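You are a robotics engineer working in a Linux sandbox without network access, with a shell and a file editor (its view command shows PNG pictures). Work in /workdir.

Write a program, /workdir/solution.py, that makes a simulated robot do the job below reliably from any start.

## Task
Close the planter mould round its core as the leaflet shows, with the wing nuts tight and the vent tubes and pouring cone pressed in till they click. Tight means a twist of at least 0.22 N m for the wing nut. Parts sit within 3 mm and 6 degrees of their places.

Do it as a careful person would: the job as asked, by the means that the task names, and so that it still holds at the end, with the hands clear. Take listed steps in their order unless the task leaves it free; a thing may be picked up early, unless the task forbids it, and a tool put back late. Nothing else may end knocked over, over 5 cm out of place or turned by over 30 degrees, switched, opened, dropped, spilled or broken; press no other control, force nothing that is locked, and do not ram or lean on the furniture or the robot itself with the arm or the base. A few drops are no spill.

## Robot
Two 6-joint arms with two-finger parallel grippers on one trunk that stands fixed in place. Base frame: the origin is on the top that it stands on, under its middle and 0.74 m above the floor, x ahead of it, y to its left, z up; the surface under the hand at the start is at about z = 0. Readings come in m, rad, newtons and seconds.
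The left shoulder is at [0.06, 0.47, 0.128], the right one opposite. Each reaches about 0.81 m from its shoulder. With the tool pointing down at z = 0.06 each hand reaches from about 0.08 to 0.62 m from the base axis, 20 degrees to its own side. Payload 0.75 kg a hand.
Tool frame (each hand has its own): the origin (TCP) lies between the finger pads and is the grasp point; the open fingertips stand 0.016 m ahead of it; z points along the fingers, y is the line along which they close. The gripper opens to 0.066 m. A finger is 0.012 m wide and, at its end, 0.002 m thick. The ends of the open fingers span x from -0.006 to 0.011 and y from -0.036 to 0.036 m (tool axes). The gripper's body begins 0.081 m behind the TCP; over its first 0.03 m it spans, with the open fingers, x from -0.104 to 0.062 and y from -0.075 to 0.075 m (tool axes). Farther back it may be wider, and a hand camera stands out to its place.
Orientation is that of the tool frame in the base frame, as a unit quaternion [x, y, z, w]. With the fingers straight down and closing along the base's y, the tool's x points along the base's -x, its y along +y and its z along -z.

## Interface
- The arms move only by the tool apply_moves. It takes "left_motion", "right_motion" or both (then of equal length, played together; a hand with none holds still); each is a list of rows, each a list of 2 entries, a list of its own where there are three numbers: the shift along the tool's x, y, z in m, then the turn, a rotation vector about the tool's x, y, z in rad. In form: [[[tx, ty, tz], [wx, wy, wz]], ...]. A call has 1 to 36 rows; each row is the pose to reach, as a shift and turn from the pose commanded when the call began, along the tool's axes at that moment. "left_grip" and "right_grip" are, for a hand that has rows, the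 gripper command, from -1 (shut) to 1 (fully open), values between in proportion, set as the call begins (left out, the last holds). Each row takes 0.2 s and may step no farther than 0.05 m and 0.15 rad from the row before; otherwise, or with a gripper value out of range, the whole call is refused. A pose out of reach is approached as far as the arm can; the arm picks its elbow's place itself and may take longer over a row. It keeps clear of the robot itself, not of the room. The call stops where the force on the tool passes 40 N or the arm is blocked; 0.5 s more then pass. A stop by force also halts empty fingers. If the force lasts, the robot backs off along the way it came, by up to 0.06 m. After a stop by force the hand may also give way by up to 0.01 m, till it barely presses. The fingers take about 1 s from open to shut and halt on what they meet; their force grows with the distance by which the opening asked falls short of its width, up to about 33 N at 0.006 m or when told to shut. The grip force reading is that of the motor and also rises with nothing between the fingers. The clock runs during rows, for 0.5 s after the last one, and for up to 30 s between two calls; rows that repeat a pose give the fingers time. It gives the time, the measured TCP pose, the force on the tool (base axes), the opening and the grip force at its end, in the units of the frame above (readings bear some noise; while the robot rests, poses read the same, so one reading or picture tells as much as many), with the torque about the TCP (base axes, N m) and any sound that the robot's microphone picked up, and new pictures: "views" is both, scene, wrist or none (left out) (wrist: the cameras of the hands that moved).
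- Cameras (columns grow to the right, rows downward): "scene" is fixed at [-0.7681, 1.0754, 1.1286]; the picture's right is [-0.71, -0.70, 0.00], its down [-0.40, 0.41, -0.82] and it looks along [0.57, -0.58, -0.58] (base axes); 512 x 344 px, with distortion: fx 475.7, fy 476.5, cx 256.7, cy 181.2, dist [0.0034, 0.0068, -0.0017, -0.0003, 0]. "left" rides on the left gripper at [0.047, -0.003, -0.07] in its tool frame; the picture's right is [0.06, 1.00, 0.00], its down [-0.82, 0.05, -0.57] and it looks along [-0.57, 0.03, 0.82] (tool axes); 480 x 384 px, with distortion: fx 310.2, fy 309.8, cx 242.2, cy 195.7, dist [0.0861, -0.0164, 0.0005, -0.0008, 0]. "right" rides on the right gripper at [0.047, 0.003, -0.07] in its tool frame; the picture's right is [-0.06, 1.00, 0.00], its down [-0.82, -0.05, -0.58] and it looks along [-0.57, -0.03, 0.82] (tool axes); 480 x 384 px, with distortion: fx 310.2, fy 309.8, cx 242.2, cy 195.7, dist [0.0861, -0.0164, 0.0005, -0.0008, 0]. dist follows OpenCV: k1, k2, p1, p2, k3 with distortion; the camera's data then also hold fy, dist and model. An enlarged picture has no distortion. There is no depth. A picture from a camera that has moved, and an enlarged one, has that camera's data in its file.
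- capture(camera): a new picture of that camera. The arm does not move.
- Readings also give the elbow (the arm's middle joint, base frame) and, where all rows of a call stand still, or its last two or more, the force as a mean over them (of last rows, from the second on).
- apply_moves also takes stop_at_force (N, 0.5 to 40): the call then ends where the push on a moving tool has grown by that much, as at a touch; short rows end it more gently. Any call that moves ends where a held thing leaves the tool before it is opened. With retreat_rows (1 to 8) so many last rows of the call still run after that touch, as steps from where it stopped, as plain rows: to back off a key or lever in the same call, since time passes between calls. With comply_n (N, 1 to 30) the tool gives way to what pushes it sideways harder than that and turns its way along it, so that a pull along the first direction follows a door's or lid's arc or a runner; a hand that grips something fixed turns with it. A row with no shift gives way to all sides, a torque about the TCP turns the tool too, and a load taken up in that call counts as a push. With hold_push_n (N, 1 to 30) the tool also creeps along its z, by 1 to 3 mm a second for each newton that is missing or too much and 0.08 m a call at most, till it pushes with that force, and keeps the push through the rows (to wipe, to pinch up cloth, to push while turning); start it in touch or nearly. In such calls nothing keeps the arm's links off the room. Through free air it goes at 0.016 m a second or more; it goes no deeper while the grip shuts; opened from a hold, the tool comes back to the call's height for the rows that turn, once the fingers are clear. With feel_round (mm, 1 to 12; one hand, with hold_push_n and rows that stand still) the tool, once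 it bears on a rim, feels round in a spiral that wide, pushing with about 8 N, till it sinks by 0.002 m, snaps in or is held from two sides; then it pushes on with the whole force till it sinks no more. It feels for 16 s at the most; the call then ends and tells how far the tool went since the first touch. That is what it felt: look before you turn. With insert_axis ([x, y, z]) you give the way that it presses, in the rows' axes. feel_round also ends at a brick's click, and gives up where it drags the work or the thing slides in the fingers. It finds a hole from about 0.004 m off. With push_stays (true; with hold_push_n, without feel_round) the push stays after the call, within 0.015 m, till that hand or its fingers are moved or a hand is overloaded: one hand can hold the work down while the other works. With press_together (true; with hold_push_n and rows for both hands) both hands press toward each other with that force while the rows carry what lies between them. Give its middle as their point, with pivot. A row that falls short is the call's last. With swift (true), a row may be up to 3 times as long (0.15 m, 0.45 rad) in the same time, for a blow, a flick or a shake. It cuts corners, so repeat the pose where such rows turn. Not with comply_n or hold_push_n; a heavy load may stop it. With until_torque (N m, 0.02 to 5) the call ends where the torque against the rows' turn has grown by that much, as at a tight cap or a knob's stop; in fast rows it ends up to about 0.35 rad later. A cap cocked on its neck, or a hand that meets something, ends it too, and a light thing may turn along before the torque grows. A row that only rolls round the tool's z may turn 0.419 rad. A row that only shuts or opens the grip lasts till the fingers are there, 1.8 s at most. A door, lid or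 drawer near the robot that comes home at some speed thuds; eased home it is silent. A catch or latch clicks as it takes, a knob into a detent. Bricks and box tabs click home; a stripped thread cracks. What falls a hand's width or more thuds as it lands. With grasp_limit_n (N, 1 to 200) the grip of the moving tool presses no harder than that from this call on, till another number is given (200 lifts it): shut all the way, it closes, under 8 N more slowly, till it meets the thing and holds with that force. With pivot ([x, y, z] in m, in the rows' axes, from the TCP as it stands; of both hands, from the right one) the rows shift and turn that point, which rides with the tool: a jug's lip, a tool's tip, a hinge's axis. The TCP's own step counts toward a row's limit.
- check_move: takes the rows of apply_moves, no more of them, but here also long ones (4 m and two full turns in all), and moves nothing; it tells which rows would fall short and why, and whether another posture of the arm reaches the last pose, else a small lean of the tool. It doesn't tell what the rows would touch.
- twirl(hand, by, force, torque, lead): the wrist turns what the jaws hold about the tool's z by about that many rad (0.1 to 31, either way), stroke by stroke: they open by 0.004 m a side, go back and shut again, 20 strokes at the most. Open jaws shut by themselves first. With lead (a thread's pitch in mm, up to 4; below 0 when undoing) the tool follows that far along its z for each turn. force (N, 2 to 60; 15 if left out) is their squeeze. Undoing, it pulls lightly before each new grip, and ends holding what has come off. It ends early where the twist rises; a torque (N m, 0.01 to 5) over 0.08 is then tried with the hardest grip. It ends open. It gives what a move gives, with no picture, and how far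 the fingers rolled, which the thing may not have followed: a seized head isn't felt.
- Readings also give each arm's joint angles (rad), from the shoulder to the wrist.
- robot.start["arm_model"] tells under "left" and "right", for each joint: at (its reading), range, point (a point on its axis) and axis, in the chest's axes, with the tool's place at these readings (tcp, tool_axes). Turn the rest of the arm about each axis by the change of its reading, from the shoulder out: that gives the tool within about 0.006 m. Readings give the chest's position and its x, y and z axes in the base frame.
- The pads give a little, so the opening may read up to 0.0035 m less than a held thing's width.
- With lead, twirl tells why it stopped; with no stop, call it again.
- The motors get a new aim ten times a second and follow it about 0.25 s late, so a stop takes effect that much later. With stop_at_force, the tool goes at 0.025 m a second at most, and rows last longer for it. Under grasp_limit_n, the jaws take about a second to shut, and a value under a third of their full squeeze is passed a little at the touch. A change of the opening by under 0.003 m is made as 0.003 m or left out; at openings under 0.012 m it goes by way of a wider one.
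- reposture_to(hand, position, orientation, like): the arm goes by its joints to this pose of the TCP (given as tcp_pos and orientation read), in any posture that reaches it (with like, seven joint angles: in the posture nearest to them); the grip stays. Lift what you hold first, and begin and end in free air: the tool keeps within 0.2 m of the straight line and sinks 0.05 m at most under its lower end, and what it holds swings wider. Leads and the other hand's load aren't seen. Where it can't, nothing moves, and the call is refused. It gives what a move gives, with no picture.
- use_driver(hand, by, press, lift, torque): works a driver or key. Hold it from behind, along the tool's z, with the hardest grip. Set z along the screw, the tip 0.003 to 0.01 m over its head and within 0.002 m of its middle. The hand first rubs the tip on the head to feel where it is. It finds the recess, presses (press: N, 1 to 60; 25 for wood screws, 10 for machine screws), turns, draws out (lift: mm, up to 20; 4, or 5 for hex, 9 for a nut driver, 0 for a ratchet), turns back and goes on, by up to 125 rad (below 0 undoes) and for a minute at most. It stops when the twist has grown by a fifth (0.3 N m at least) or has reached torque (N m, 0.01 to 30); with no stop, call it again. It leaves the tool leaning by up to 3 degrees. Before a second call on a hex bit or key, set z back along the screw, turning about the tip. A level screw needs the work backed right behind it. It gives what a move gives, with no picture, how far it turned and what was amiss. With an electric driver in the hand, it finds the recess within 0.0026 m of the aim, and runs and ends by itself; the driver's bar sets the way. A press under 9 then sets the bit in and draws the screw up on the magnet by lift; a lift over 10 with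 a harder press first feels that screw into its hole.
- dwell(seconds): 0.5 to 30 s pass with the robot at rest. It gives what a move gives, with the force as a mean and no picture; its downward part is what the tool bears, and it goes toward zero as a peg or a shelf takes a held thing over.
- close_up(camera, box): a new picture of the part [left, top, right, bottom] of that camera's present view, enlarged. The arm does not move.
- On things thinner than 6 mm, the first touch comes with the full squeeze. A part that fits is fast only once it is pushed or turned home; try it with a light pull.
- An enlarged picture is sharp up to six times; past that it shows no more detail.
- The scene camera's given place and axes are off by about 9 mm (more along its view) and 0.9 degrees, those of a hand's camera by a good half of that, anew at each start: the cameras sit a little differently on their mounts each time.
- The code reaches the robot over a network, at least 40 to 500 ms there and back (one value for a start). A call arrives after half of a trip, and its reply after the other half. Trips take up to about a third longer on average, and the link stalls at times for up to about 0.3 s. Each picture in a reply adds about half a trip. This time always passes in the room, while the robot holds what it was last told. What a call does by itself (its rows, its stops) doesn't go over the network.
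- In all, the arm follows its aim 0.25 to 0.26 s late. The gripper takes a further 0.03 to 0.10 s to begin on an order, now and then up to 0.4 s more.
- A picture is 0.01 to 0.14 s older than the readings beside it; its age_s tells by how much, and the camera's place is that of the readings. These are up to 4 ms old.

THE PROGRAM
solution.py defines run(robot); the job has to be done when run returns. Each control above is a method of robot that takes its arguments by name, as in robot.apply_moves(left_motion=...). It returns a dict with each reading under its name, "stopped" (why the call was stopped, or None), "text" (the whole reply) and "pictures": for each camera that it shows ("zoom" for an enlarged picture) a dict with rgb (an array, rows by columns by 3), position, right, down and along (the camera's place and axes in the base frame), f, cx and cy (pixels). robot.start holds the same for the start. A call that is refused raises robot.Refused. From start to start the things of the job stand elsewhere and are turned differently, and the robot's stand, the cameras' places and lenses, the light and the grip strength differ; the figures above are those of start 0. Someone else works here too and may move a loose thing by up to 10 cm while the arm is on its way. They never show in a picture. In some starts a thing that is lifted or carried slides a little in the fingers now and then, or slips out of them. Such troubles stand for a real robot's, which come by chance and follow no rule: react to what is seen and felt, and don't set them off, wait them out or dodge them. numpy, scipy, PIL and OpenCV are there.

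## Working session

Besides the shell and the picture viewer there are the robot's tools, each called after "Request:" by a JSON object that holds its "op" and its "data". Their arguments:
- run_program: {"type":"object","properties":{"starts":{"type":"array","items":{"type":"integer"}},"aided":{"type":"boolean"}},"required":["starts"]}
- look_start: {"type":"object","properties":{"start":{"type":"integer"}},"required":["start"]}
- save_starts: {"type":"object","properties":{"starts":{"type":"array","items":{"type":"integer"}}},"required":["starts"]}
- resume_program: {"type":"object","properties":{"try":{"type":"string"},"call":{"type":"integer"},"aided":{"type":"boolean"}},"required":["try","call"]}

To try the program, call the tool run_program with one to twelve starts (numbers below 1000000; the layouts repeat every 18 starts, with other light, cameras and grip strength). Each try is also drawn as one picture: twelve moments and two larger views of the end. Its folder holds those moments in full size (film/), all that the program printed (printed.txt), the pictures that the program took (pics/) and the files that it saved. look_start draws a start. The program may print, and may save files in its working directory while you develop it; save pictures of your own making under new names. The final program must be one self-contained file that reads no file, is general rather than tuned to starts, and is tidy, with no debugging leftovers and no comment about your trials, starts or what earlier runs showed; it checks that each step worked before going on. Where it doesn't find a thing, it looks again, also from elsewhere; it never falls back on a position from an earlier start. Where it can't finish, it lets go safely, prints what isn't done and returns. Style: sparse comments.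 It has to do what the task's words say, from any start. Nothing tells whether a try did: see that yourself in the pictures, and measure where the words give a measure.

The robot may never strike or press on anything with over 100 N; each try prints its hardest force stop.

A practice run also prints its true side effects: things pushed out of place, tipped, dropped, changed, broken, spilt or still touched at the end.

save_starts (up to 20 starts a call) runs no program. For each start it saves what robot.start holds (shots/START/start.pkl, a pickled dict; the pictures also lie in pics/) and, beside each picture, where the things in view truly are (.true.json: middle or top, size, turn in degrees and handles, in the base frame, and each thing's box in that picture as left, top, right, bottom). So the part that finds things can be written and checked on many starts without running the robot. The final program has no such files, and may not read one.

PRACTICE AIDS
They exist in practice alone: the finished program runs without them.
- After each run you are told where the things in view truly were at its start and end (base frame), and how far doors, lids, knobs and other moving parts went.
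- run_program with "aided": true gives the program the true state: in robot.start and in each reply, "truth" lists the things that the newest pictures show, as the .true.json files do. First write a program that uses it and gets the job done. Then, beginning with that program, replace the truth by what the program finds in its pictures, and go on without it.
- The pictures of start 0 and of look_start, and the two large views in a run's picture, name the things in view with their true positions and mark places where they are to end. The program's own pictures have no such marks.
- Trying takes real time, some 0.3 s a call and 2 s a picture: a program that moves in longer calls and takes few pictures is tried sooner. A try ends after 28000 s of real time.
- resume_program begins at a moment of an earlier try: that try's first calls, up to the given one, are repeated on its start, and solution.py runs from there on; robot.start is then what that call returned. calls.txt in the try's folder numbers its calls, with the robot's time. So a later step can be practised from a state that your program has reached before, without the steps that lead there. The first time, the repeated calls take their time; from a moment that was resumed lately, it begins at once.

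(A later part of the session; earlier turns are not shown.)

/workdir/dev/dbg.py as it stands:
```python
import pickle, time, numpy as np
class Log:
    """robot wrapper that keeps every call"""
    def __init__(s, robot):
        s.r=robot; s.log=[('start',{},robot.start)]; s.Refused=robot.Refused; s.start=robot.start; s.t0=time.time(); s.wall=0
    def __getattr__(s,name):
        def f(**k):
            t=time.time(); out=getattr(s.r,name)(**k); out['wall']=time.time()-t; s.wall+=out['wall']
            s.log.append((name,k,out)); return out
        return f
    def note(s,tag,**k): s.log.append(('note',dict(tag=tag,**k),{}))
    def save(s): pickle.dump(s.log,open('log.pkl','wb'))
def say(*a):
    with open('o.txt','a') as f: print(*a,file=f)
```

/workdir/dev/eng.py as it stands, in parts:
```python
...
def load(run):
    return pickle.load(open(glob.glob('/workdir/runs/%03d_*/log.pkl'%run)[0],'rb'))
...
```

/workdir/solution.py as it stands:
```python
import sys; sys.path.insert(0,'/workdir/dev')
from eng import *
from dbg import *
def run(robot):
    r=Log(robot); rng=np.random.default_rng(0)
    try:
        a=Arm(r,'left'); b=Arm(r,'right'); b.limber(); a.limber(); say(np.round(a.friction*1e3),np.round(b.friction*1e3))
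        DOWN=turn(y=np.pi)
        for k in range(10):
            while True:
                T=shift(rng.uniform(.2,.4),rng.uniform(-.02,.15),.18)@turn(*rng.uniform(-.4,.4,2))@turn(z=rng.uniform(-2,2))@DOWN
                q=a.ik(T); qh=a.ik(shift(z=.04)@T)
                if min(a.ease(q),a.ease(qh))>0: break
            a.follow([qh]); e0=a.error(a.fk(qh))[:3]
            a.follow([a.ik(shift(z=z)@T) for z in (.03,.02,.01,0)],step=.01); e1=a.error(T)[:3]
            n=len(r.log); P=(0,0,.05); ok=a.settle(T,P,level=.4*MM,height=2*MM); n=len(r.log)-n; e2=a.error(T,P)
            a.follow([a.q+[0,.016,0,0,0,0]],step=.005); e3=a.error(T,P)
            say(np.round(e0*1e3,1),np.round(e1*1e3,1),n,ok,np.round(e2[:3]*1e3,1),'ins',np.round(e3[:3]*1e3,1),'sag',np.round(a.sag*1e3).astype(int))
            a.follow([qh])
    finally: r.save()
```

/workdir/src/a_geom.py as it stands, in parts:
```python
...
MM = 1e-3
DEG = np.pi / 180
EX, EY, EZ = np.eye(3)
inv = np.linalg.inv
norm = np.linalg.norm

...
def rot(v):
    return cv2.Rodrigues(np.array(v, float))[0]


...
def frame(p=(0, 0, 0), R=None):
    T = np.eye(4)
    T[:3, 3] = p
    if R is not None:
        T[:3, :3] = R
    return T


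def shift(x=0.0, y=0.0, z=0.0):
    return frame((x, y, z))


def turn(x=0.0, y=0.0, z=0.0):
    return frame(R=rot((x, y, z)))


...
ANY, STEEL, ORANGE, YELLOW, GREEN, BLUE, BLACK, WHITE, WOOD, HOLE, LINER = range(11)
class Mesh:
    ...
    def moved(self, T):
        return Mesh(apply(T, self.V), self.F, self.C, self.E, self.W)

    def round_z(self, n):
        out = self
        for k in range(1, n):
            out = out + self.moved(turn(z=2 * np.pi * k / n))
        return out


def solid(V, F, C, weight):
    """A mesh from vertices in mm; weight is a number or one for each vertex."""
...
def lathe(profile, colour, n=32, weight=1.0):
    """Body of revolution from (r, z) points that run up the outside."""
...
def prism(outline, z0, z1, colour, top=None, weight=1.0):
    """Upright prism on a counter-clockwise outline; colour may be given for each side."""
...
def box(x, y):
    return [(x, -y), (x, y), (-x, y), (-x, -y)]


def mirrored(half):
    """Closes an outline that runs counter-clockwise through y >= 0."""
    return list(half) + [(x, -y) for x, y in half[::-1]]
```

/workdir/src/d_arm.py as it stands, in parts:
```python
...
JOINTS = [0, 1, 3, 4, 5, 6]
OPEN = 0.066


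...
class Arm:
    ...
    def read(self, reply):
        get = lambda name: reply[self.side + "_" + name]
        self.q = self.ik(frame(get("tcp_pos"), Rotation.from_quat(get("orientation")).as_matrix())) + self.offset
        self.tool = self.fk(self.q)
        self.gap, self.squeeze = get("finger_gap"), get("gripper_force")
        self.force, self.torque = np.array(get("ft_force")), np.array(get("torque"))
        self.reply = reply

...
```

View /workdir/start0/pics/000_scene.png

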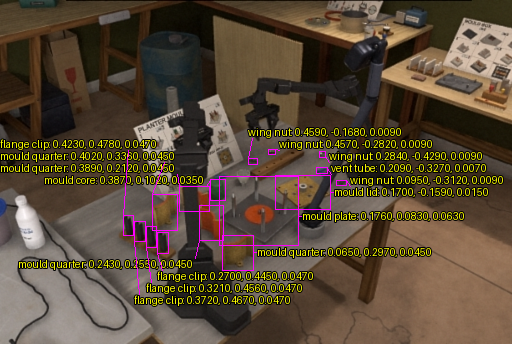

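```bash
cd /workdir; ls runs/005_start14 runs/005_start14/pics | head -60; ls runs/006_start14/pics | wc -l; ls runs/004_start14/pics; cat dev/fit_finger.py; cat dev/base.py; cat dev/mont.py
```

```text
runs/005_start14:
calls.txt
film
film.png
log.pkl
pics
printed.txt
solution.py

runs/005_start14/pics:
000_left.json
000_left.png
000_right.json
000_right.png
000_scene.json
000_scene.png
005_right.json
005_right.png
006_zoom.json
006_zoom.png
008_right.json
008_right.png
009_zoom.json
009_zoom.png
011_right.json
011_right.png
012_zoom.json
012_zoom.png
015_right.json
015_right.png
016_zoom.json
016_zoom.png
018_right.json
018_right.png
019_zoom.json
019_zoom.png
021_right.json
021_right.png
022_zoom.json
022_zoom.png
025_right.json
025_right.png
026_zoom.json
026_zoom.png
028_right.json
028_right.png
029_zoom.json
029_zoom.png
031_right.json
031_right.png
032_zoom.json
032_zoom.png
035_right.json
035_right.png
036_zoom.json
036_zoom.png
038_right.json
038_right.png
039_zoom.json
039_zoom.png
198
000_left.json
000_left.png
000_right.json
000_right.png
000_scene.json
000_scene.png
009_left.json
009_left.png
010_right.json
010_right.png
014_scene.json
014_scene.png
015_zoom.json
015_zoom.png
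016_zoom.json
016_zoom.png
017_zoom.json
017_zoom.png
018_zoom.json
018_zoom.png
019_zoom.json
019_zoom.png
020_zoom.json
020_zoom.png
from shapes import *
from kin0 import pose
def finger(x0=-3,x1=7,y0=0,y1=1.3,X0=-23,X1=17,Y0=4,Y1=22,zb=-30,zt=16,Y2=4):
    V=[(x,y,z) for z,c in ((zb,((X1,Y0),(X1,Y1),(X0,Y1),(X0,Y0))),(zt,((x1,y0),(x1,y1),(x0,y1),(x0,y0)))) for x,y in c]
    m=prism(box(1,1),0,1,BLACK,weight=1.0)
    m=solid(V,m.F,BLACK,1.0); m.W[(m.E[:,0]<4)&(m.E[:,1]<4)]=0; m.crease[:]=False
    return m
def both(gap,**k):
    a=finger(**k); b=Mesh(a.V*[1,-1,1],a.F[:,::-1],a.C,a.E,a.W)
    m=a.moved(shift(y=gap/2))+b.moved(shift(y=-gap/2)); m.crease[:]=False; return m
if __name__=='__main__':
  sets=[]
  for s in (14,1,2,3,4,5):
    z=zooms(pickle.load(open('/workdir/runs/007_start%d/log.pkl'%s,'rb')))
    for h in ('left','right'):
        zs=[a for a in z if a['cam']==h]; g=gain_of(zs[0]['pic']['rgb'])
        X=inv(pose(zs[0]['state'],h))@campose(zs[0]['pic'])
        sets.append(dict(s=s,h=h,X0=X,T=inv(X),views=[(View(a['pic'],g),a['state'][h+'_finger_gap']) for a in zs[:6]]))
  par=defaults(finger); free=['x0','x1','y0','y1','X0','X1','Y0','Y1']; nf=len(free); N=nf+6*len(sets); p0=dict(par)
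  for sigma in (40,30,20,14,10,7,5,3,2,2,1.5,1.5,1.2,1.2):
    for rep in range(2):
        H=np.zeros((N,N)); g=np.zeros(N)
        for i,S in enumerate(sets):
            S['es']=[]
            for v,gap in S['views']:
                if sigma>10 and v.f>400: continue
                m=both(gap,**par); T=S['T']
                e=Edges(v,m,T,Stage([(m,T)]),2.5*sigma+2,150); S['es'].append(e)
                a,b=m.E[e.edge,0],m.E[e.edge,1]
                dV=[(both(gap,**{**par,k:par[k]+.01}).V-m.V)/.01 for k in free]
                D=np.array([d[a]+e.t[:,None]*(d[b]-d[a]) for d in dV])
                P=apply(T,e.P); d,sure=e.match(P,sigma); e.sure=sure; e.res=d
                n=np.c_[e.normal,-(e.normal*P[:,:2]).sum(1)/P[:,2]]*(v.f/P[:,2:]); n=n@T[:3,:3]
                Jm=np.c_[(D*n).sum(2).T,n,np.cross(e.P,n)]; w=sure/(1+sigma**2)/10
                idx=np.r_[np.arange(nf),nf+6*i+np.arange(6)]
                H[np.ix_(idx,idx)]+=Jm.T@(Jm*w[:,None]); g[idx]+=Jm.T@(d*w)
            # prior on the camera
            f=lambda u: untwist(inv(S['X0'])@inv(S['T']@twist(u)))
            r=f(np.zeros(6)); Jp=np.array([(f(np.eye(6)[k]*1e-6)-r)/1e-6 for k in range(6)]).T
            W=np.diag(1/np.array([.003]*3+[.006]*3)**2); idx=nf+6*i+np.arange(6)
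            H[np.ix_(idx,idx)]+=Jp.T@W@Jp; g[idx]-=Jp.T@W@r; S['r']=r
        for j,k in enumerate(free):
            w=1/4. if sigma<6 else 1e3; H[j,j]+=w; g[j]-=(par[k]-p0[k])*w
        x=np.linalg.solve(H,g)
        for j,k in enumerate(free): par[k]+=x[j]
        for i,S in enumerate(sets): S['T']=S['T']@twist(x[nf+6*i:nf+6*i+6])
  C=np.sqrt(np.diag(inv(H)))
  print({k:'%.2f+-%.2f'%(par[k],C[j]) for j,k in enumerate(free)})
  for S in sets: print(S['s'],S['h'],S['r'][:3]*1e3,S['r'][3:]/DEG,np.round([e.quality() for e in S['es']],2),np.round([np.sqrt((e.res**2@e.sure)/e.sure.sum()) for e in S['es']],2))
  montage([draw(e.view,[e]) for e in sets[1]['es']],3,'/workdir/tmp/m.png')
import pickle, time
import numpy as np, cv2
from scipy.spatial.transform import Rotation as Rot
np.set_printoptions(precision=4, suppress=True, linewidth=200)

def T(R=np.eye(3), p=(0,0,0)):
    M=np.eye(4); M[:3,:3]=R; M[:3,3]=p; return M
def rv(v): return Rot.from_rotvec(v).as_matrix()
def down(yaw=0., pitch=0., roll=0.):
    """yaw deg about base z; pitch deg about tool y; roll about tool x"""
    return rv([0,0,np.radians(yaw)])@np.diag([-1.,1,-1])@rv([0,np.radians(pitch),0])@rv([np.radians(roll),0,0])

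class Log:
    def __init__(s, robot):
        s.r=robot; s.log=[('start',{},robot.start)]; s.state=dict(robot.start); s.Refused=robot.Refused; s.start=robot.start
    def __getattr__(s,name):
        def f(**k):
            t=time.time()
            out=getattr(s.r,name)(**k)
            out['wall']=time.time()-t
            s.log.append((name,k,out))
            s.state.update({a:b for a,b in out.items() if a!='pictures'})
            return out
        return f
    def note(s,tag,**k): s.log.append(('note',dict(tag=tag,**k),{}))
    def save(s): pickle.dump(s.log,open('log.pkl','wb'))
    def pose(s,h):
        return T(Rot.from_quat(s.state[h+'_orientation']).as_matrix(), s.state[h+'_tcp_pos'])
    def rows(s,h,goal,step=0.04,turn=0.13,hold=1):
        D=np.linalg.inv(s.pose(h))@goal
        w=Rot.from_matrix(D[:3,:3]).as_rotvec(); t=D[:3,3]
        n=max(1,int(np.ceil(max(np.linalg.norm(t)/step,np.linalg.norm(w)/turn))))
        rows=[[(t*i/n).tolist(),(w*i/n).tolist()] for i in range(1,n+1)]
        return rows+[rows[-1]]*hold
    def go(s,h,p,R,grip=None,n=1,**k):
        for i in range(n):
            kk=dict(k); kk[h+'_motion']=s.rows(h,T(R,p))
            if grip is not None: kk[h+'_grip']=grip
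            out=s.apply_moves(**kk)
            e=np.linalg.inv(T(R,p))@s.pose(h)
            print(h,'go',np.round(p,3),'err mm',(s.pose(h)[:3,3]-p)*1e3,'deg',np.degrees(Rot.from_matrix(e[:3,:3]).as_rotvec()),out['stopped'],'F',out[h+'_ft_force'],'wall %.2f'%out['wall'])
        return out
    def zoom_at(s,cam,pic,P,size):
        d=np.asarray(P)-pic['position']; z=d@pic['along']
        u=pic['cx']+pic['f']*(d@pic['right'])/z; v=pic['cy']+pic['f']*(d@pic['down'])/z
        H,W=pic['rgb'].shape[:2]
        hw=min(max(size*pic['f']/z/2,W/12),W/2); hh=hw*H/W
        u=np.clip(u,hw,W-hw); v=np.clip(v,hh,H-hh)
        return s.close_up(camera=cam,box=[int(u-hw),int(v-hh),int(u+hw),int(v+hh)])

def look(P,dist,yaw,pitch=0.,roll=0.,up=12.):
    """TCP pose so that P is seen `up` degrees above the picture centre"""
    R=down(yaw,pitch,roll)
    a=np.radians(34.8-up)
    ray=np.array([-np.sin(a),0,np.cos(a)])
    return np.asarray(P)-R@(np.array([0.047,0,-0.07])+dist*ray), R
import sys,cv2,glob,numpy as np
# mont.py out cols width gain files...
out,cols,w,gain=sys.argv[1],int(sys.argv[2]),int(sys.argv[3]),float(sys.argv[4])
fs=sys.argv[5:]
ims=[]
for f in fs:
    im=cv2.imread(f); h=int(im.shape[0]*w/im.shape[1])
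    im=cv2.resize(im,(w,h),interpolation=cv2.INTER_CUBIC if w>im.shape[1] else cv2.INTER_AREA)
    im=(255*(im/255.)**(1/gain)).astype(np.uint8)
    cv2.putText(im,f.split('/')[-1][:-4],(3,14),0,.5,(0,255,255),1)
    ims.append(im)
H=max(i.shape[0] for i in ims)
ims=[np.pad(i,((0,H-i.shape[0]),(0,0),(0,0))) for i in ims]
while len(ims)%cols: ims.append(np.zeros_like(ims[0]))
cv2.imwrite(out,np.vstack([np.hstack(ims[i:i+cols]) for i in range(0,len(ims),cols)]))
```

```bash
cd /workdir; python3 -c "
import pickle
s=pickle.load(open('shots/14/start.pkl','rb'))
print(s.keys()); print(s['arm_model']['left']); print(s['text'])
print({k:(v if k!='rgb' else v.shape) for k,v in s['pictures']['left'].items()})
"
```

```text
dict_keys(['stopped', 'text', 'time_s', 'left_tcp_pos', 'left_orientation', 'left_ft_force', 'left_torque', 'left_finger_gap', 'left_gripper_force', 'left_joint angles', 'left_elbow', 'right_tcp_pos', 'right_orientation', 'right_ft_force', 'right_torque', 'right_finger_gap', 'right_gripper_force', 'right_joint angles', 'right_elbow', 'chest position', 'chest axes', 'pictures', 'arm_model'])
{'at': [0.23946, 0.08517, 0.0, 1.49976, -0.00087, 1.5776, 0.23684], 'range': [[-3.05433, 3.05433], [-1.81514, 1.22173], [0.0, 0.0], [0.03491, 3.10669], [-3.05433, 3.05433], [-1.8326, 2.19911], [-3.05433, 3.05433]], 'point': [[0.06, 0.47, -0.048], [0.06, 0.47, 0.0], [0.06, 0.47, 0.0], [0.1424, 0.4499, 0.2939], [0.3367, 0.4025, 0.2911], [0.4338, 0.3788, 0.2897], [0.4317, 0.3794, 0.185]], 'axis': [[0.0, 0.0, -1.0], [0.2371, 0.9715, 0.0], [0.0, 0.0, 0.0], [0.2371, 0.9715, 0.0], [-0.9714, 0.2371, 0.014], [0.2371, 0.9715, 0.0009], [0.02, -0.0058, 0.9998]], 'slides': [False, False, False, False, False, False, False], 'tcp': [0.4299, 0.3799, 0.09], 'tool_axes': [[-0.9998, 0.0017,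 0.0193], [0.0018, 1.0, 0.0058], [-0.0193, 0.0058, -0.9998]]}
time_s: 0.0
left_tcp_pos: [0.4298, 0.3802, 0.2181]
left_orientation: [0.001, 1.0, 0.003, -0.01]
left_ft_force: [0.3, -0.1, 0.0]
left_torque: [-0.01, 0.02, 0.0]
left_finger_gap: 0.0659
left_gripper_force: 0.1
left_joint angles: [0.239, 0.086, 0.0, 1.499, -0.002, 1.578, 0.237]
left_elbow: [0.1419, 0.4501, 0.4219]
right_tcp_pos: [0.3777, -0.6455, 0.2056]
right_orientation: [0.003, 1.0, 0.005, -0.013]
right_ft_force: [-0.2, 0.1, -0.5]
right_torque: [0.02, 0.0, 0.02]
right_finger_gap: 0.0659
right_gripper_force: 0.0
right_joint angles: [-0.504, 0.031, 0.0, 1.607, -0.002, 1.531, -0.499]
right_elbow: [0.1208, -0.5029, 0.4259]
chest position: [-0.0001, 0.0, 0.1279]
chest axes: [[1.0, 0.0004, 0.0], [-0.0004, 1.0, 0.0], [0.0, 0.0, 1.0]]
{'position': array([0.3835, 0.377 , 0.2887]), 'right': array([-0.0571,  0.9984,  0.0074]), 'down': array([0.8279, 0.0432, 0.5593]), 'along': array([ 0.5581,  0.0381, -0.8289]), 'f': 310.2, 'cx': 242.2, 'cy': 195.7, 'fy': 309.8, 'dist': array([ 0.0861, -0.0164,  0.0005, -0.0008,  0.    ]), 'model': 'radial', 'age_s': 0.028, 'rgb': (384, 480, 3)}
```

```bash
cd /workdir; python3 dev/mont.py tmp/m.png 4 400 1.2 $(ls runs/005_start14/pics/*zoom.png | head -16)
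```

```text
(no output)
```

View /workdir/tmp/m.png

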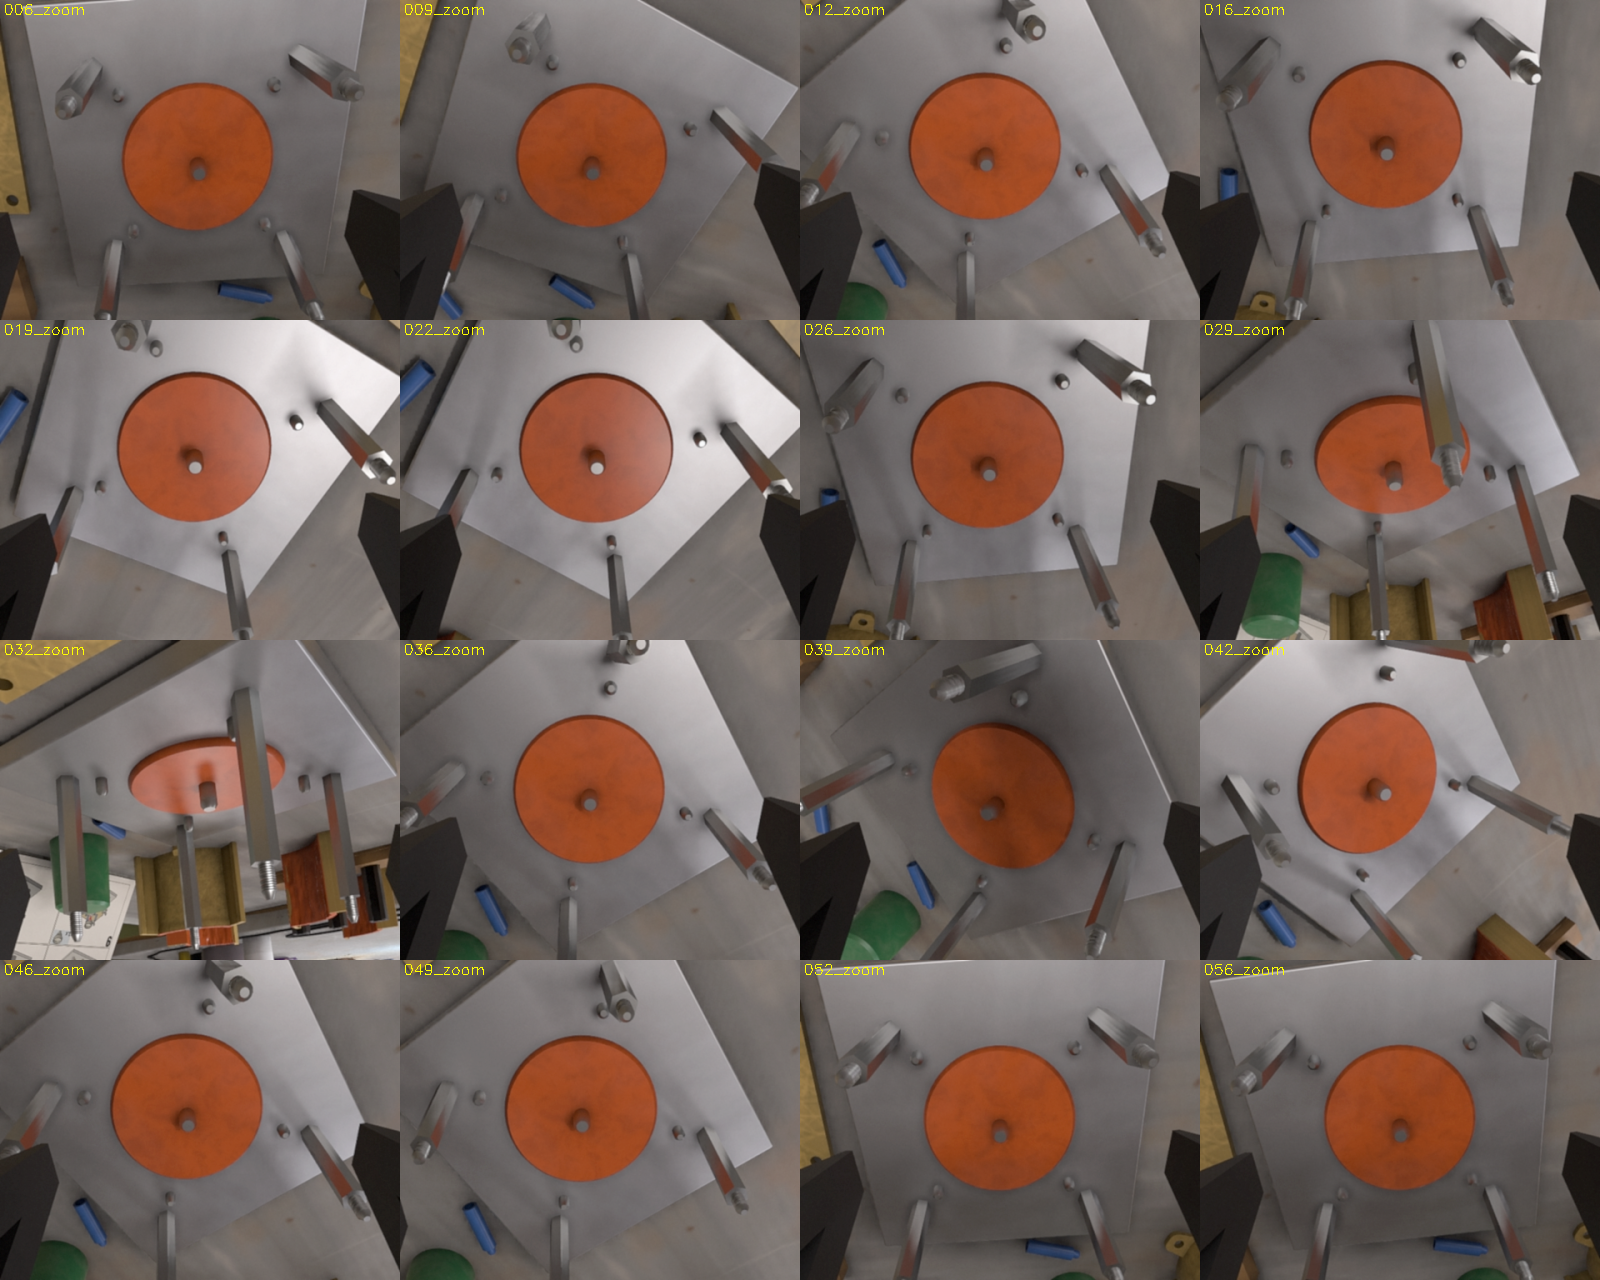

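```bash
cd /workdir; ls -la --time-style=full-iso runs/007_*/log.pkl runs/019_*/log.pkl runs/019_*/solution.py runs/007_*/solution.py; python3 -c "
import sys; sys.path.insert(0,'dev')
from eng import *
import collections
for run in (6,19):
    log=load(run); d=collections.defaultdict(list)
    for n,k,o in log:
        if 'wall' in o: d[n+str(k.get('views',''))].append(o['wall'])
    print({k:(len(v),round(np.mean(v),2)) for k,v in d.items()})
log=load(6)
for n,k,o in log:
    if n=='close_up': print(k,{a:b for a,b in o.items() if a!='pictures'}, {a:b for a,b in o['pictures']['zoom'].items() if a!='rgb'}); break
"; head -20 runs/019_start14/calls.txt
```

```text
-rw-r--r-- 1 agent agent 10562491 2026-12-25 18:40:34.696074382 +0000 runs/007_start1/log.pkl
-rw-r--r-- 1 agent agent      564 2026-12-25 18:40:21.229789734 +0000 runs/007_start1/solution.py
-rw-r--r-- 1 agent agent 10562440 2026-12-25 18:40:18.556073792 +0000 runs/007_start14/log.pkl
-rw-r--r-- 1 agent agent      564 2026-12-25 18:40:04.201272249 +0000 runs/007_start14/solution.py
-rw-r--r-- 1 agent agent 10562521 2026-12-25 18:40:16.452073715 +0000 runs/007_start2/log.pkl
-rw-r--r-- 1 agent agent      564 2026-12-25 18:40:02.227798366 +0000 runs/007_start2/solution.py
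-rw-r--r-- 1 agent agent 10562479 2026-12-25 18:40:20.200073852 +0000 runs/007_start3/log.pkl
-rw-r--r-- 1 agent agent      564 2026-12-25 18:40:04.741011746 +0000 runs/007_start3/solution.py
-rw-r--r-- 1 agent agent 10562500 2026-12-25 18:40:38.776074531 +0000 runs/007_start4/log.pkl
-rw-r--r-- 1 agent agent      564 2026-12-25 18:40:20.612188990 +0000 runs/007_start4/solution.py
-rw-r--r-- 1 agent agent 10562434 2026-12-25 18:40:20.008073845 +0000 runs/007_start5/log.pkl
-rw-r--r-- 1 agent agent      564 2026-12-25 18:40:04.529305109 +0000 runs/007_start5/solution.py
-rw-r--r-- 1 agent agent  2203283 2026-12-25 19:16:44.236153677 +0000 runs/019_start14/log.pkl
-rw-r--r-- 1 agent agent     1123 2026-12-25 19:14:46.201825832 +0000 runs/019_start14/solution.py
-rw-r--r-- 1 agent agent  2175620 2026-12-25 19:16:34.380153316 +0000 runs/019_start2/log.pkl
-rw-r--r-- 1 agent agent     1123 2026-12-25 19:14:43.455828605 +0000 runs/019_start2/solution.py
-rw-r--r-- 1 agent agent  2224747 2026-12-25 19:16:57.380154157 +0000 runs/019_start3/log.pkl
-rw-r--r-- 1 agent agent     1123 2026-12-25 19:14:46.135328136 +0000 runs/019_start3/solution.py
{'apply_moves': (67, np.float64(0.84)), 'capture': (32, np.float64(0.55)), 'close_up': (64, np.float64(0.42))}
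{'apply_moves': (117, np.float64(0.94))}
{'camera': 'left', 'box': [0, 0, 480, 384]} {'stopped': None, 'text': '1.03 times; it has an f, cx and cy of its own', '1.03 times; it has an f, cx and cy of its own': '', 'truth': [{'name': 'mould plate', 'centre': [0.31, 0.008, 0.063], 'size': [0.21, 0.21, 0.126], 'yaw': -90.0, 'tilt': 0, 'foot_top_z': [0.0, 0.126]}, {'name': 'mould core', 'centre': [0.5, 0.069, 0.035], 'size': [0.058, 0.056, 0.069], 'yaw': 166.0, 'tilt': 0, 'foot_top_z': [0.0, 0.069]}, {'name': 'mould quarter', 'centre': [0.344, 0.511, 0.045], 'size': [0.043, 0.119, 0.09], 'yaw': 125.0, 'tilt': 0, 'foot_top_z': [0.0, 0.09]}, {'name': 'flange clip', 'centre': [0.247, 0.384, 0.047], 'size': [0.017, 0.021, 0.084], 'yaw': 90.0, 'tilt': 0, 'foot_top_z': [0.005, 0.089]}, {'name': 'mould quarter', 'centre': [0.335, 0.284, 0.045], 'size': [0.043, 0.119, 0.09], 'yaw': 125.0, 'tilt': 0, 'foot_top_z': [0.0, 0.09]}, {'name': 'flange clip', 'centre': [0.299, 0.384, 0.047], 'size': [0.017, 0.021, 0.084], 'yaw': 90.0, 'tilt': 0, 'foot_top_z': [0.005, 0.089]}, {'name': 'mould quarter', 'centre': [0.445, 0.174, 0.045], 'size': [0.043, 0.119, 0.09], 'yaw': -114.0, 'tilt': 0, 'foot_top_z': [0.0, 0.09]}, {'name': 'flange clip', 'centre': [0.351, 0.384, 0.047], 'size': [0.017, 0.021, 0.084], 'yaw': 90.0, 'tilt': 0, 'foot_top_z': [0.005, 0.089]}, {'name': 'mould quarter', 'centre': [0.525, 0.322, 0.045], 'size': [0.043, 0.119, 0.09], 'yaw': 26.0, 'tilt': 0, 'foot_top_z': [0.0, 0.09]}, {'name': 'flange clip', 'centre': [0.403, 0.384, 0.047], 'size': [0.017, 0.021, 0.084], 'yaw': 90.0, 'tilt': 0, 'foot_top_z': [0.005, 0.089]}, {'name': 'mould lid', 'centre': [0.265, -0.198, 0.015], 'size': [0.156, 0.156, 0.03], 'yaw': -94.0, 'tilt': 0, 'foot_top_z': [0.0, 0.03]}, {'name': 'wing nut',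 'centre': [0.22, -0.31, 0.009], 'size': [0.04, 0.018, 0.023], 'yaw': 176.0, 'tilt': 90, 'foot_top_z': [0.0, 0.018]}, {'name': 'vent tube', 'centre': [0.438, 0.05, 0.007], 'size': [0.013, 0.013, 0.049], 'yaw': 73.0, 'tilt': 90, 'foot_top_z': [0.0, 0.013]}, {'name': 'wing nut', 'centre': [0.419, -0.5, 0.009], 'size': [0.04, 0.018, 0.023], 'yaw': 51.0, 'tilt': 90, 'foot_top_z': [0.0, 0.018]}, {'name': 'vent tube', 'centre': [0.319, -0.477, 0.007], 'size': [0.013, 0.013, 0.049], 'yaw': 73.0, 'tilt': 90, 'foot_top_z': [0.0, 0.013]}, {'name': 'wing nut', 'centre': [0.263, -0.47, 0.009], 'size': [0.04, 0.018, 0.023], 'yaw': -113.0, 'tilt': 90, 'foot_top_z': [0.0, 0.018]}], 'wall': 0.5117893218994141} {'position': array([0.2582, 0.2811, 0.2447]), 'right': array([-0.0574,  0.9984,  0.0046]), 'down': array([0.8177, 0.0444, 0.574 ]), 'along': array([ 0.5728,  0.0366, -0.8188]), 'f': 318.8, 'cx': 241.5, 'cy': 195.6, 'age_s': 0.034}
1 1.8 s apply_moves
2 3.5 s apply_moves
3 5.3 s apply_moves
4 7.1 s apply_moves
5 8.9 s apply_moves
6 10.6 s apply_moves
7 12.4 s apply_moves
8 14.4 s apply_moves
9 16.4 s apply_moves
10 18.3 s apply_moves
11 20.3 s apply_moves
12 22.3 s apply_moves
13 24.2 s apply_moves
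14 26.2 s apply_moves
15 29.4 s apply_moves
16 31.4 s apply_moves
17 32.6 s apply_moves
18 33.8 s apply_moves
19 35.0 s apply_moves
20 36.1 s apply_moves
```

```bash
cd /workdir; cat > src/c_parts.py <<'EOF'
# ---------------------------------------------------------------- the parts (sizes in mm)

QUARTER_TURN = np.pi / 2
DOWN = turn(y=np.pi)
TIP = 0.016


def plate_mesh():
    slab = lathe([(148.5, 0), (148.5, 17), (147.1, 18), (0, 18)], STEEL, 4, [0.2, 0, 0.3, 0])
    disc = lathe([(54.15, 18), (52.35, 23.5), (0, 23.5)], ORANGE, 48)
    pin = lathe([(5.5, 23.5), (5.5, 37), (3.9, 41), (0, 41)], STEEL, 16)
    post = prism([(7.47 * np.cos(a), 7.47 * np.sin(a)) for a in np.arange(6) * np.pi / 3], 18, 108.1, STEEL)
    post += lathe([(3.87, 108.1), (3.87, 122), (1.8, 126.4), (0, 126.4)], STEEL, 12)
    peg = lathe([(3.85, 18), (3.85, 26), (1.9, 30), (0, 30)], STEEL, 12)
    corner = post.moved(shift(94 * MM)) + peg.moved(shift(72 * MM))
    return (slab + corner.round_z(4)).moved(turn(z=np.pi / 4)) + disc + pin


def quarter_mesh():
    a = np.linspace(-0.784, 0.784, 13)
    wall = [(62 * np.cos(t), 62 * np.sin(t)) for t in a] + [(55 * np.cos(t), 55 * np.sin(t)) for t in a[::-1]]
    mesh = prism(wall, 0, 89.8, [YELLOW] * 12 + [LINER] * 14, ORANGE, ([1] * 14 + [0.1] * 11 + [1]) * 2)
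    mesh.V[:13, :2] *= 61 / 62
    flange = [(61.7, 0.1), (83.8, 0.1), (83.8, 6.5), (78.3, 6.5), (78.3, 4.3), (61.7, 4.3)]
    mesh += prism(flange, 0, 89.3, [ORANGE] + [YELLOW] * 5, YELLOW).moved(turn(z=-np.pi / 4))
    mesh += prism([(x, -y) for x, y in flange[::-1]], 0, 89.3, YELLOW).moved(turn(z=np.pi / 4))
    mesh += prism(mirrored([(83, 3.7), (81.2, 7.9), (77, 9.7), (60.5, 11.8)]), 0, 5, YELLOW)
    return mesh + lathe([(4.5, 5.05), (4.2, 5.05), (0, 5.05)], [YELLOW, HOLE], 16, [0, 1, 0]).moved(shift(72 * MM))


def clip_mesh():
    half = [(8.3, 7.6), (8.07, 8.75), (7.42, 9.72), (6.45, 10.37), (5.3, 10.6), (-8.23, 10.6),
            (-8.23, 5.4), (-5.25, 5.4), (-5.25, 7.75), (2.1, 7.75)]
    return prism(mirrored(half), 0, 84, BLACK)


def lid_mesh():
    z = 7.95
    corner = lathe([(4.9, z), (4.6, z), (0, z)], [YELLOW, HOLE], 16, [0, 1, 0]).moved(shift(66.47 * MM, 66.47 * MM))
    vent = lathe([(7.8, z), (5.4, z), (4, z), (0, z)], [BLUE, YELLOW, HOLE], 16).moved(shift(43 * MM))
    boss = lathe([(16, 7.9), (16, 30), (8.4, 30), (8.4, 7.9)], WHITE, 32, [1, 1, 1, 0])
    return prism(box(78, 78), 0, 7.9, YELLOW) + (corner + vent).round_z(4) + boss


def nut_mesh():
    hub = lathe([(4.2, 11), (4.2, 0), (9.2, 0), (7, 11), (4.2, 11)], STEEL, 20)
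    wing = prism([(8.3, 2.2), (11.8, 2.8), (19.8, 11), (19.8, 19.6), (19.1, 21.3), (17.6, 22.7), (14.9, 22.9),
                  (12.2, 22.2), (6.3, 11.2)], -1.7, 1.7, STEEL)
    return hub + wing.moved(turn(x=QUARTER_TURN)).round_z(2)


def finger_mesh(side):
    rings = ((-30, 16.35, -19.15, 4.61, 22.7), (16, 7.5, -2.5, -0.09, 1.55))
    V = [(x, side * y, z) for z, a, b, c, d in rings for x, y in ((a, c), (a, d), (b, d), (b, c))]
    mesh = solid(V, prism(box(1, 1), 0, 1, BLACK).F[:, ::side], BLACK, 1.0)
    mesh.W[mesh.E[:, 1] < 4] = 0
    return mesh


FINGERS = finger_mesh(1), finger_mesh(-1)


def fingers(gap):
    mesh = FINGERS[0].moved(shift(y=gap / 2)) + FINGERS[1].moved(shift(y=-gap / 2))
    mesh.crease[:] = False
    return mesh


class Grip:
    """A way to hold a part: the tool's pose in the part's frame."""

    def __init__(self, point, closing, approach, width, room, beyond, cost=0.0):
        R = np.c_[np.cross(closing, approach), closing, approach]
        self.point = np.array([2.5, 0, 16 - beyond]) * MM
        self.pose = frame(np.array(point) * MM, R) @ frame(-self.point)
        self.width, self.opening, self.cost = width * MM, min(OPEN, (width + 2 * room) * MM), cost


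def pinches(point, width, room, beyond, yaws, leans, cost=0.0):
    """Grips that close level, along each yaw, and lean about that line; angles in degrees."""
    out = []
    for yaw in np.array(yaws) * DEG:
        closing = np.array([np.cos(yaw), np.sin(yaw), 0])
        for lean in leans:
            approach = rot(closing * lean * DEG) @ -EZ
            out.append(Grip(point, closing, approach, width, room, beyond, cost + abs(lean) / 60))
    return out


class Kind:
    """order: how many turns about z look the same (0: all)."""

    def __init__(self, name, mesh, order, grips=()):
        self.name, self.mesh, self.order, self.grips = name, mesh, order, list(grips)
        self.points = surface(mesh, 0.007)
        self.centre = (mesh.V.min(0) + mesh.V.max(0)) / 2
        self.size = np.ptp(mesh.V, axis=0)


ROUND, MILD = range(0, 360, 20), (0, 15, -15, 30, -30)
STEEP = [s * a for a in range(30, 91, 10) for s in (1, -1)]

PLATE = Kind("plate", plate_mesh(), 4)
CORE = Kind("core", lathe([(0, 0), (28.4, 0), (26, 66), (23.5, 69), (0, 69)], GREEN, 32), 0,
            pinches((0, 0, 54), 53, 7, 4, ROUND, MILD))
QUARTER = Kind("quarter", quarter_mesh(), 1,
               [g for a in (0, 14, -14, 26, -26)
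                for g in pinches((58.5 * np.cos(a * DEG), 58.5 * np.sin(a * DEG), 77), 7, 5, 4, (a, a + 180), MILD,
                                 abs(a) / 40)])
CLIP = Kind("clip", clip_mesh(), 1,
            pinches((0, 0, 73), 21.2, 5, 4, (90, 270), MILD) + pinches((0, 0, 73), 16.5, 5, 4, (0, 180), MILD, 1))
LID = Kind("lid", lid_mesh(), 4, pinches((0, 0, 18), 32, 8, 4, ROUND, MILD))
NUT = Kind("wing nut", nut_mesh(), 2, pinches((0, 0, 15), 39.6, 7, 5, (0, 180), STEEP))
TUBE = Kind("vent tube", lathe([(3, 10), (3, 0), (3.01, 0), (3.75, 1.5), (3.75, 7.07), (6.35, 7.07), (6.35, 49),
                                (4, 49), (4, 30)], BLUE, 20, [0, 0.3, 1, 1, 1, 1, 1, 0.3, 0]), 0,
            pinches((0, 0, 36), 12.7, 7, 3.5, ROUND, STEEP))
CONE = Kind("pouring cone", lathe([(0, 0), (7, 0), (8.26, 2), (8.26, 15.4), (14.05, 15.4), (14.05, 19.5), (26, 41.2),
                                   (26, 55.2), (24.3, 55.2), (24.3, 41.2), (5, 19.5)], WHITE, 32,
                                  [0, 1, 1, 1, 1, 1, 1, 1, 1, 0, 0]), 0,
            pinches((0, 0, 46), 52, 7, 3, ROUND, MILD))
EOF
python3 - <<'EOF'
import re
p='/workdir/src/a_geom.py'; s=open(p).read()
s=s.replace("EX, EY, EZ = np.eye(3)\n","EX, EY, EZ = np.eye(3)\nOPEN = 0.066\n")
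s+='''

def surface(mesh, spacing):
    """Points spread evenly over a mesh."""
    out = [mesh.V]
    for a, b, c in mesh.V[mesh.F]:
        n = int(2 * max(norm(b - a), norm(c - a), norm(c - b)) / spacing) + 1
        u, v = np.triu_indices(n + 1)
        out.append(a + u[:, None] * (b - a) / n + (n - v[:, None]) * (c - a) / n)
    P = np.concatenate(out)
    return P[np.unique(np.round(P / spacing), axis=0, return_index=True)[1]]
'''
open(p,'w').write(s)
p='/workdir/src/d_arm.py'; s=open(p).read()
s=s.replace("OPEN = 0.066\n","")
open(p,'w').write(s)
EOF
cd dev; time python3 -c "
from eng import *
for k in (PLATE,CORE,QUARTER,CLIP,LID,NUT,TUBE,CONE): print(k.name,len(k.mesh.F),len(k.points),len(k.grips),k.size*1e3,k.centre*1e3)
log=load(6)
cap=None
for n,k,o in log[:40]:
    if n=='capture': cap=o['pictures'][k['camera']]
    if n=='close_up' and cap is not None: print(k,o['pictures']['zoom']['along'],cap['along'],o['pictures']['zoom']['cx'],o['pictures']['zoom']['f'])
"
```

```text
plate 968 1790 0 [210.0107 210.0107 126.4   ] [-0.  -0.  63.2]
core 256 410 90 [56.8 56.8 69. ] [ 0.   0.  34.5]
quarter 232 600 50 [ 44.0548 118.3697  89.8   ] [60.9726  0.     44.9   ]
clip 76 182 20 [16.53 21.2  84.  ] [ 0.035  0.    42.   ]
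lid 844 1130 90 [156. 156.  30.] [ 0.  0. 15.]
wing nut 224 43 28 [39.6 18.4 22.9] [ 0.    0.   11.45]
vent tube 320 66 252 [12.7 12.7 49. ] [ 0.   0.  24.5]
pouring cone 640 253 90 [52.  52.  55.2] [ 0.   0.  27.6]
{'camera': 'left', 'box': [0, 0, 480, 384]} [ 0.5728  0.0366 -0.8188] [ 0.5728  0.0369 -0.8189] 241.5 318.8
{'camera': 'left', 'box': [94, 12, 380, 241]} [ 0.5728  0.0366 -0.8189] [ 0.5728  0.0369 -0.8189] 248.1 530.3
{'camera': 'left', 'box': [0, 0, 480, 384]} [ 0.3835  0.4313 -0.8167] [ 0.3835  0.4313 -0.8167] 241.5 318.8
{'camera': 'left', 'box': [97, 15, 381, 242]} [ 0.3835  0.4313 -0.8167] [ 0.3835  0.4313 -0.8167] 244.9 533.9
{'camera': 'left', 'box': [0, 0, 480, 384]} [ 0.4309 -0.3832 -0.817 ] [ 0.4309 -0.3832 -0.817 ] 241.5 318.8
{'camera': 'left', 'box': [97, 15, 384, 244]} [ 0.4309 -0.3832 -0.817 ] [ 0.4309 -0.3832 -0.817 ] 242.4 528.8
{'camera': 'left', 'box': [0, 0, 480, 384]} [ 0.0305 -0.5744 -0.8181] [ 0.0304 -0.5744 -0.8181] 241.5 318.8
{'camera': 'left', 'box': [98, 16, 382, 243]} [ 0.0305 -0.5744 -0.818 ] [ 0.0304 -0.5744 -0.8181] 243.3 533.9
{'camera': 'left', 'box': [0, 0, 480, 384]} [-0.3784 -0.4316 -0.8189] [-0.3784 -0.4316 -0.8189] 241.5 318.8
{'camera': 'left', 'box': [95, 16, 379, 244]} [-0.3784 -0.4316 -0.8189] [-0.3784 -0.4316 -0.8189] 248.1 532.2
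{'camera': 'left', 'box': [0, 0, 480, 384]} [-0.5731 -0.0305 -0.819 ] [-0.5732 -0.0305 -0.8189] 241.5 318.8
{'camera': 'left', 'box': [97, 13, 383, 242]} [-0.5731 -0.0305 -0.819 ] [-0.5732 -0.0305 -0.8189] 243.3 530.3
real	0m1.627s
user	0m1.170s
sys	0m0.313s
```

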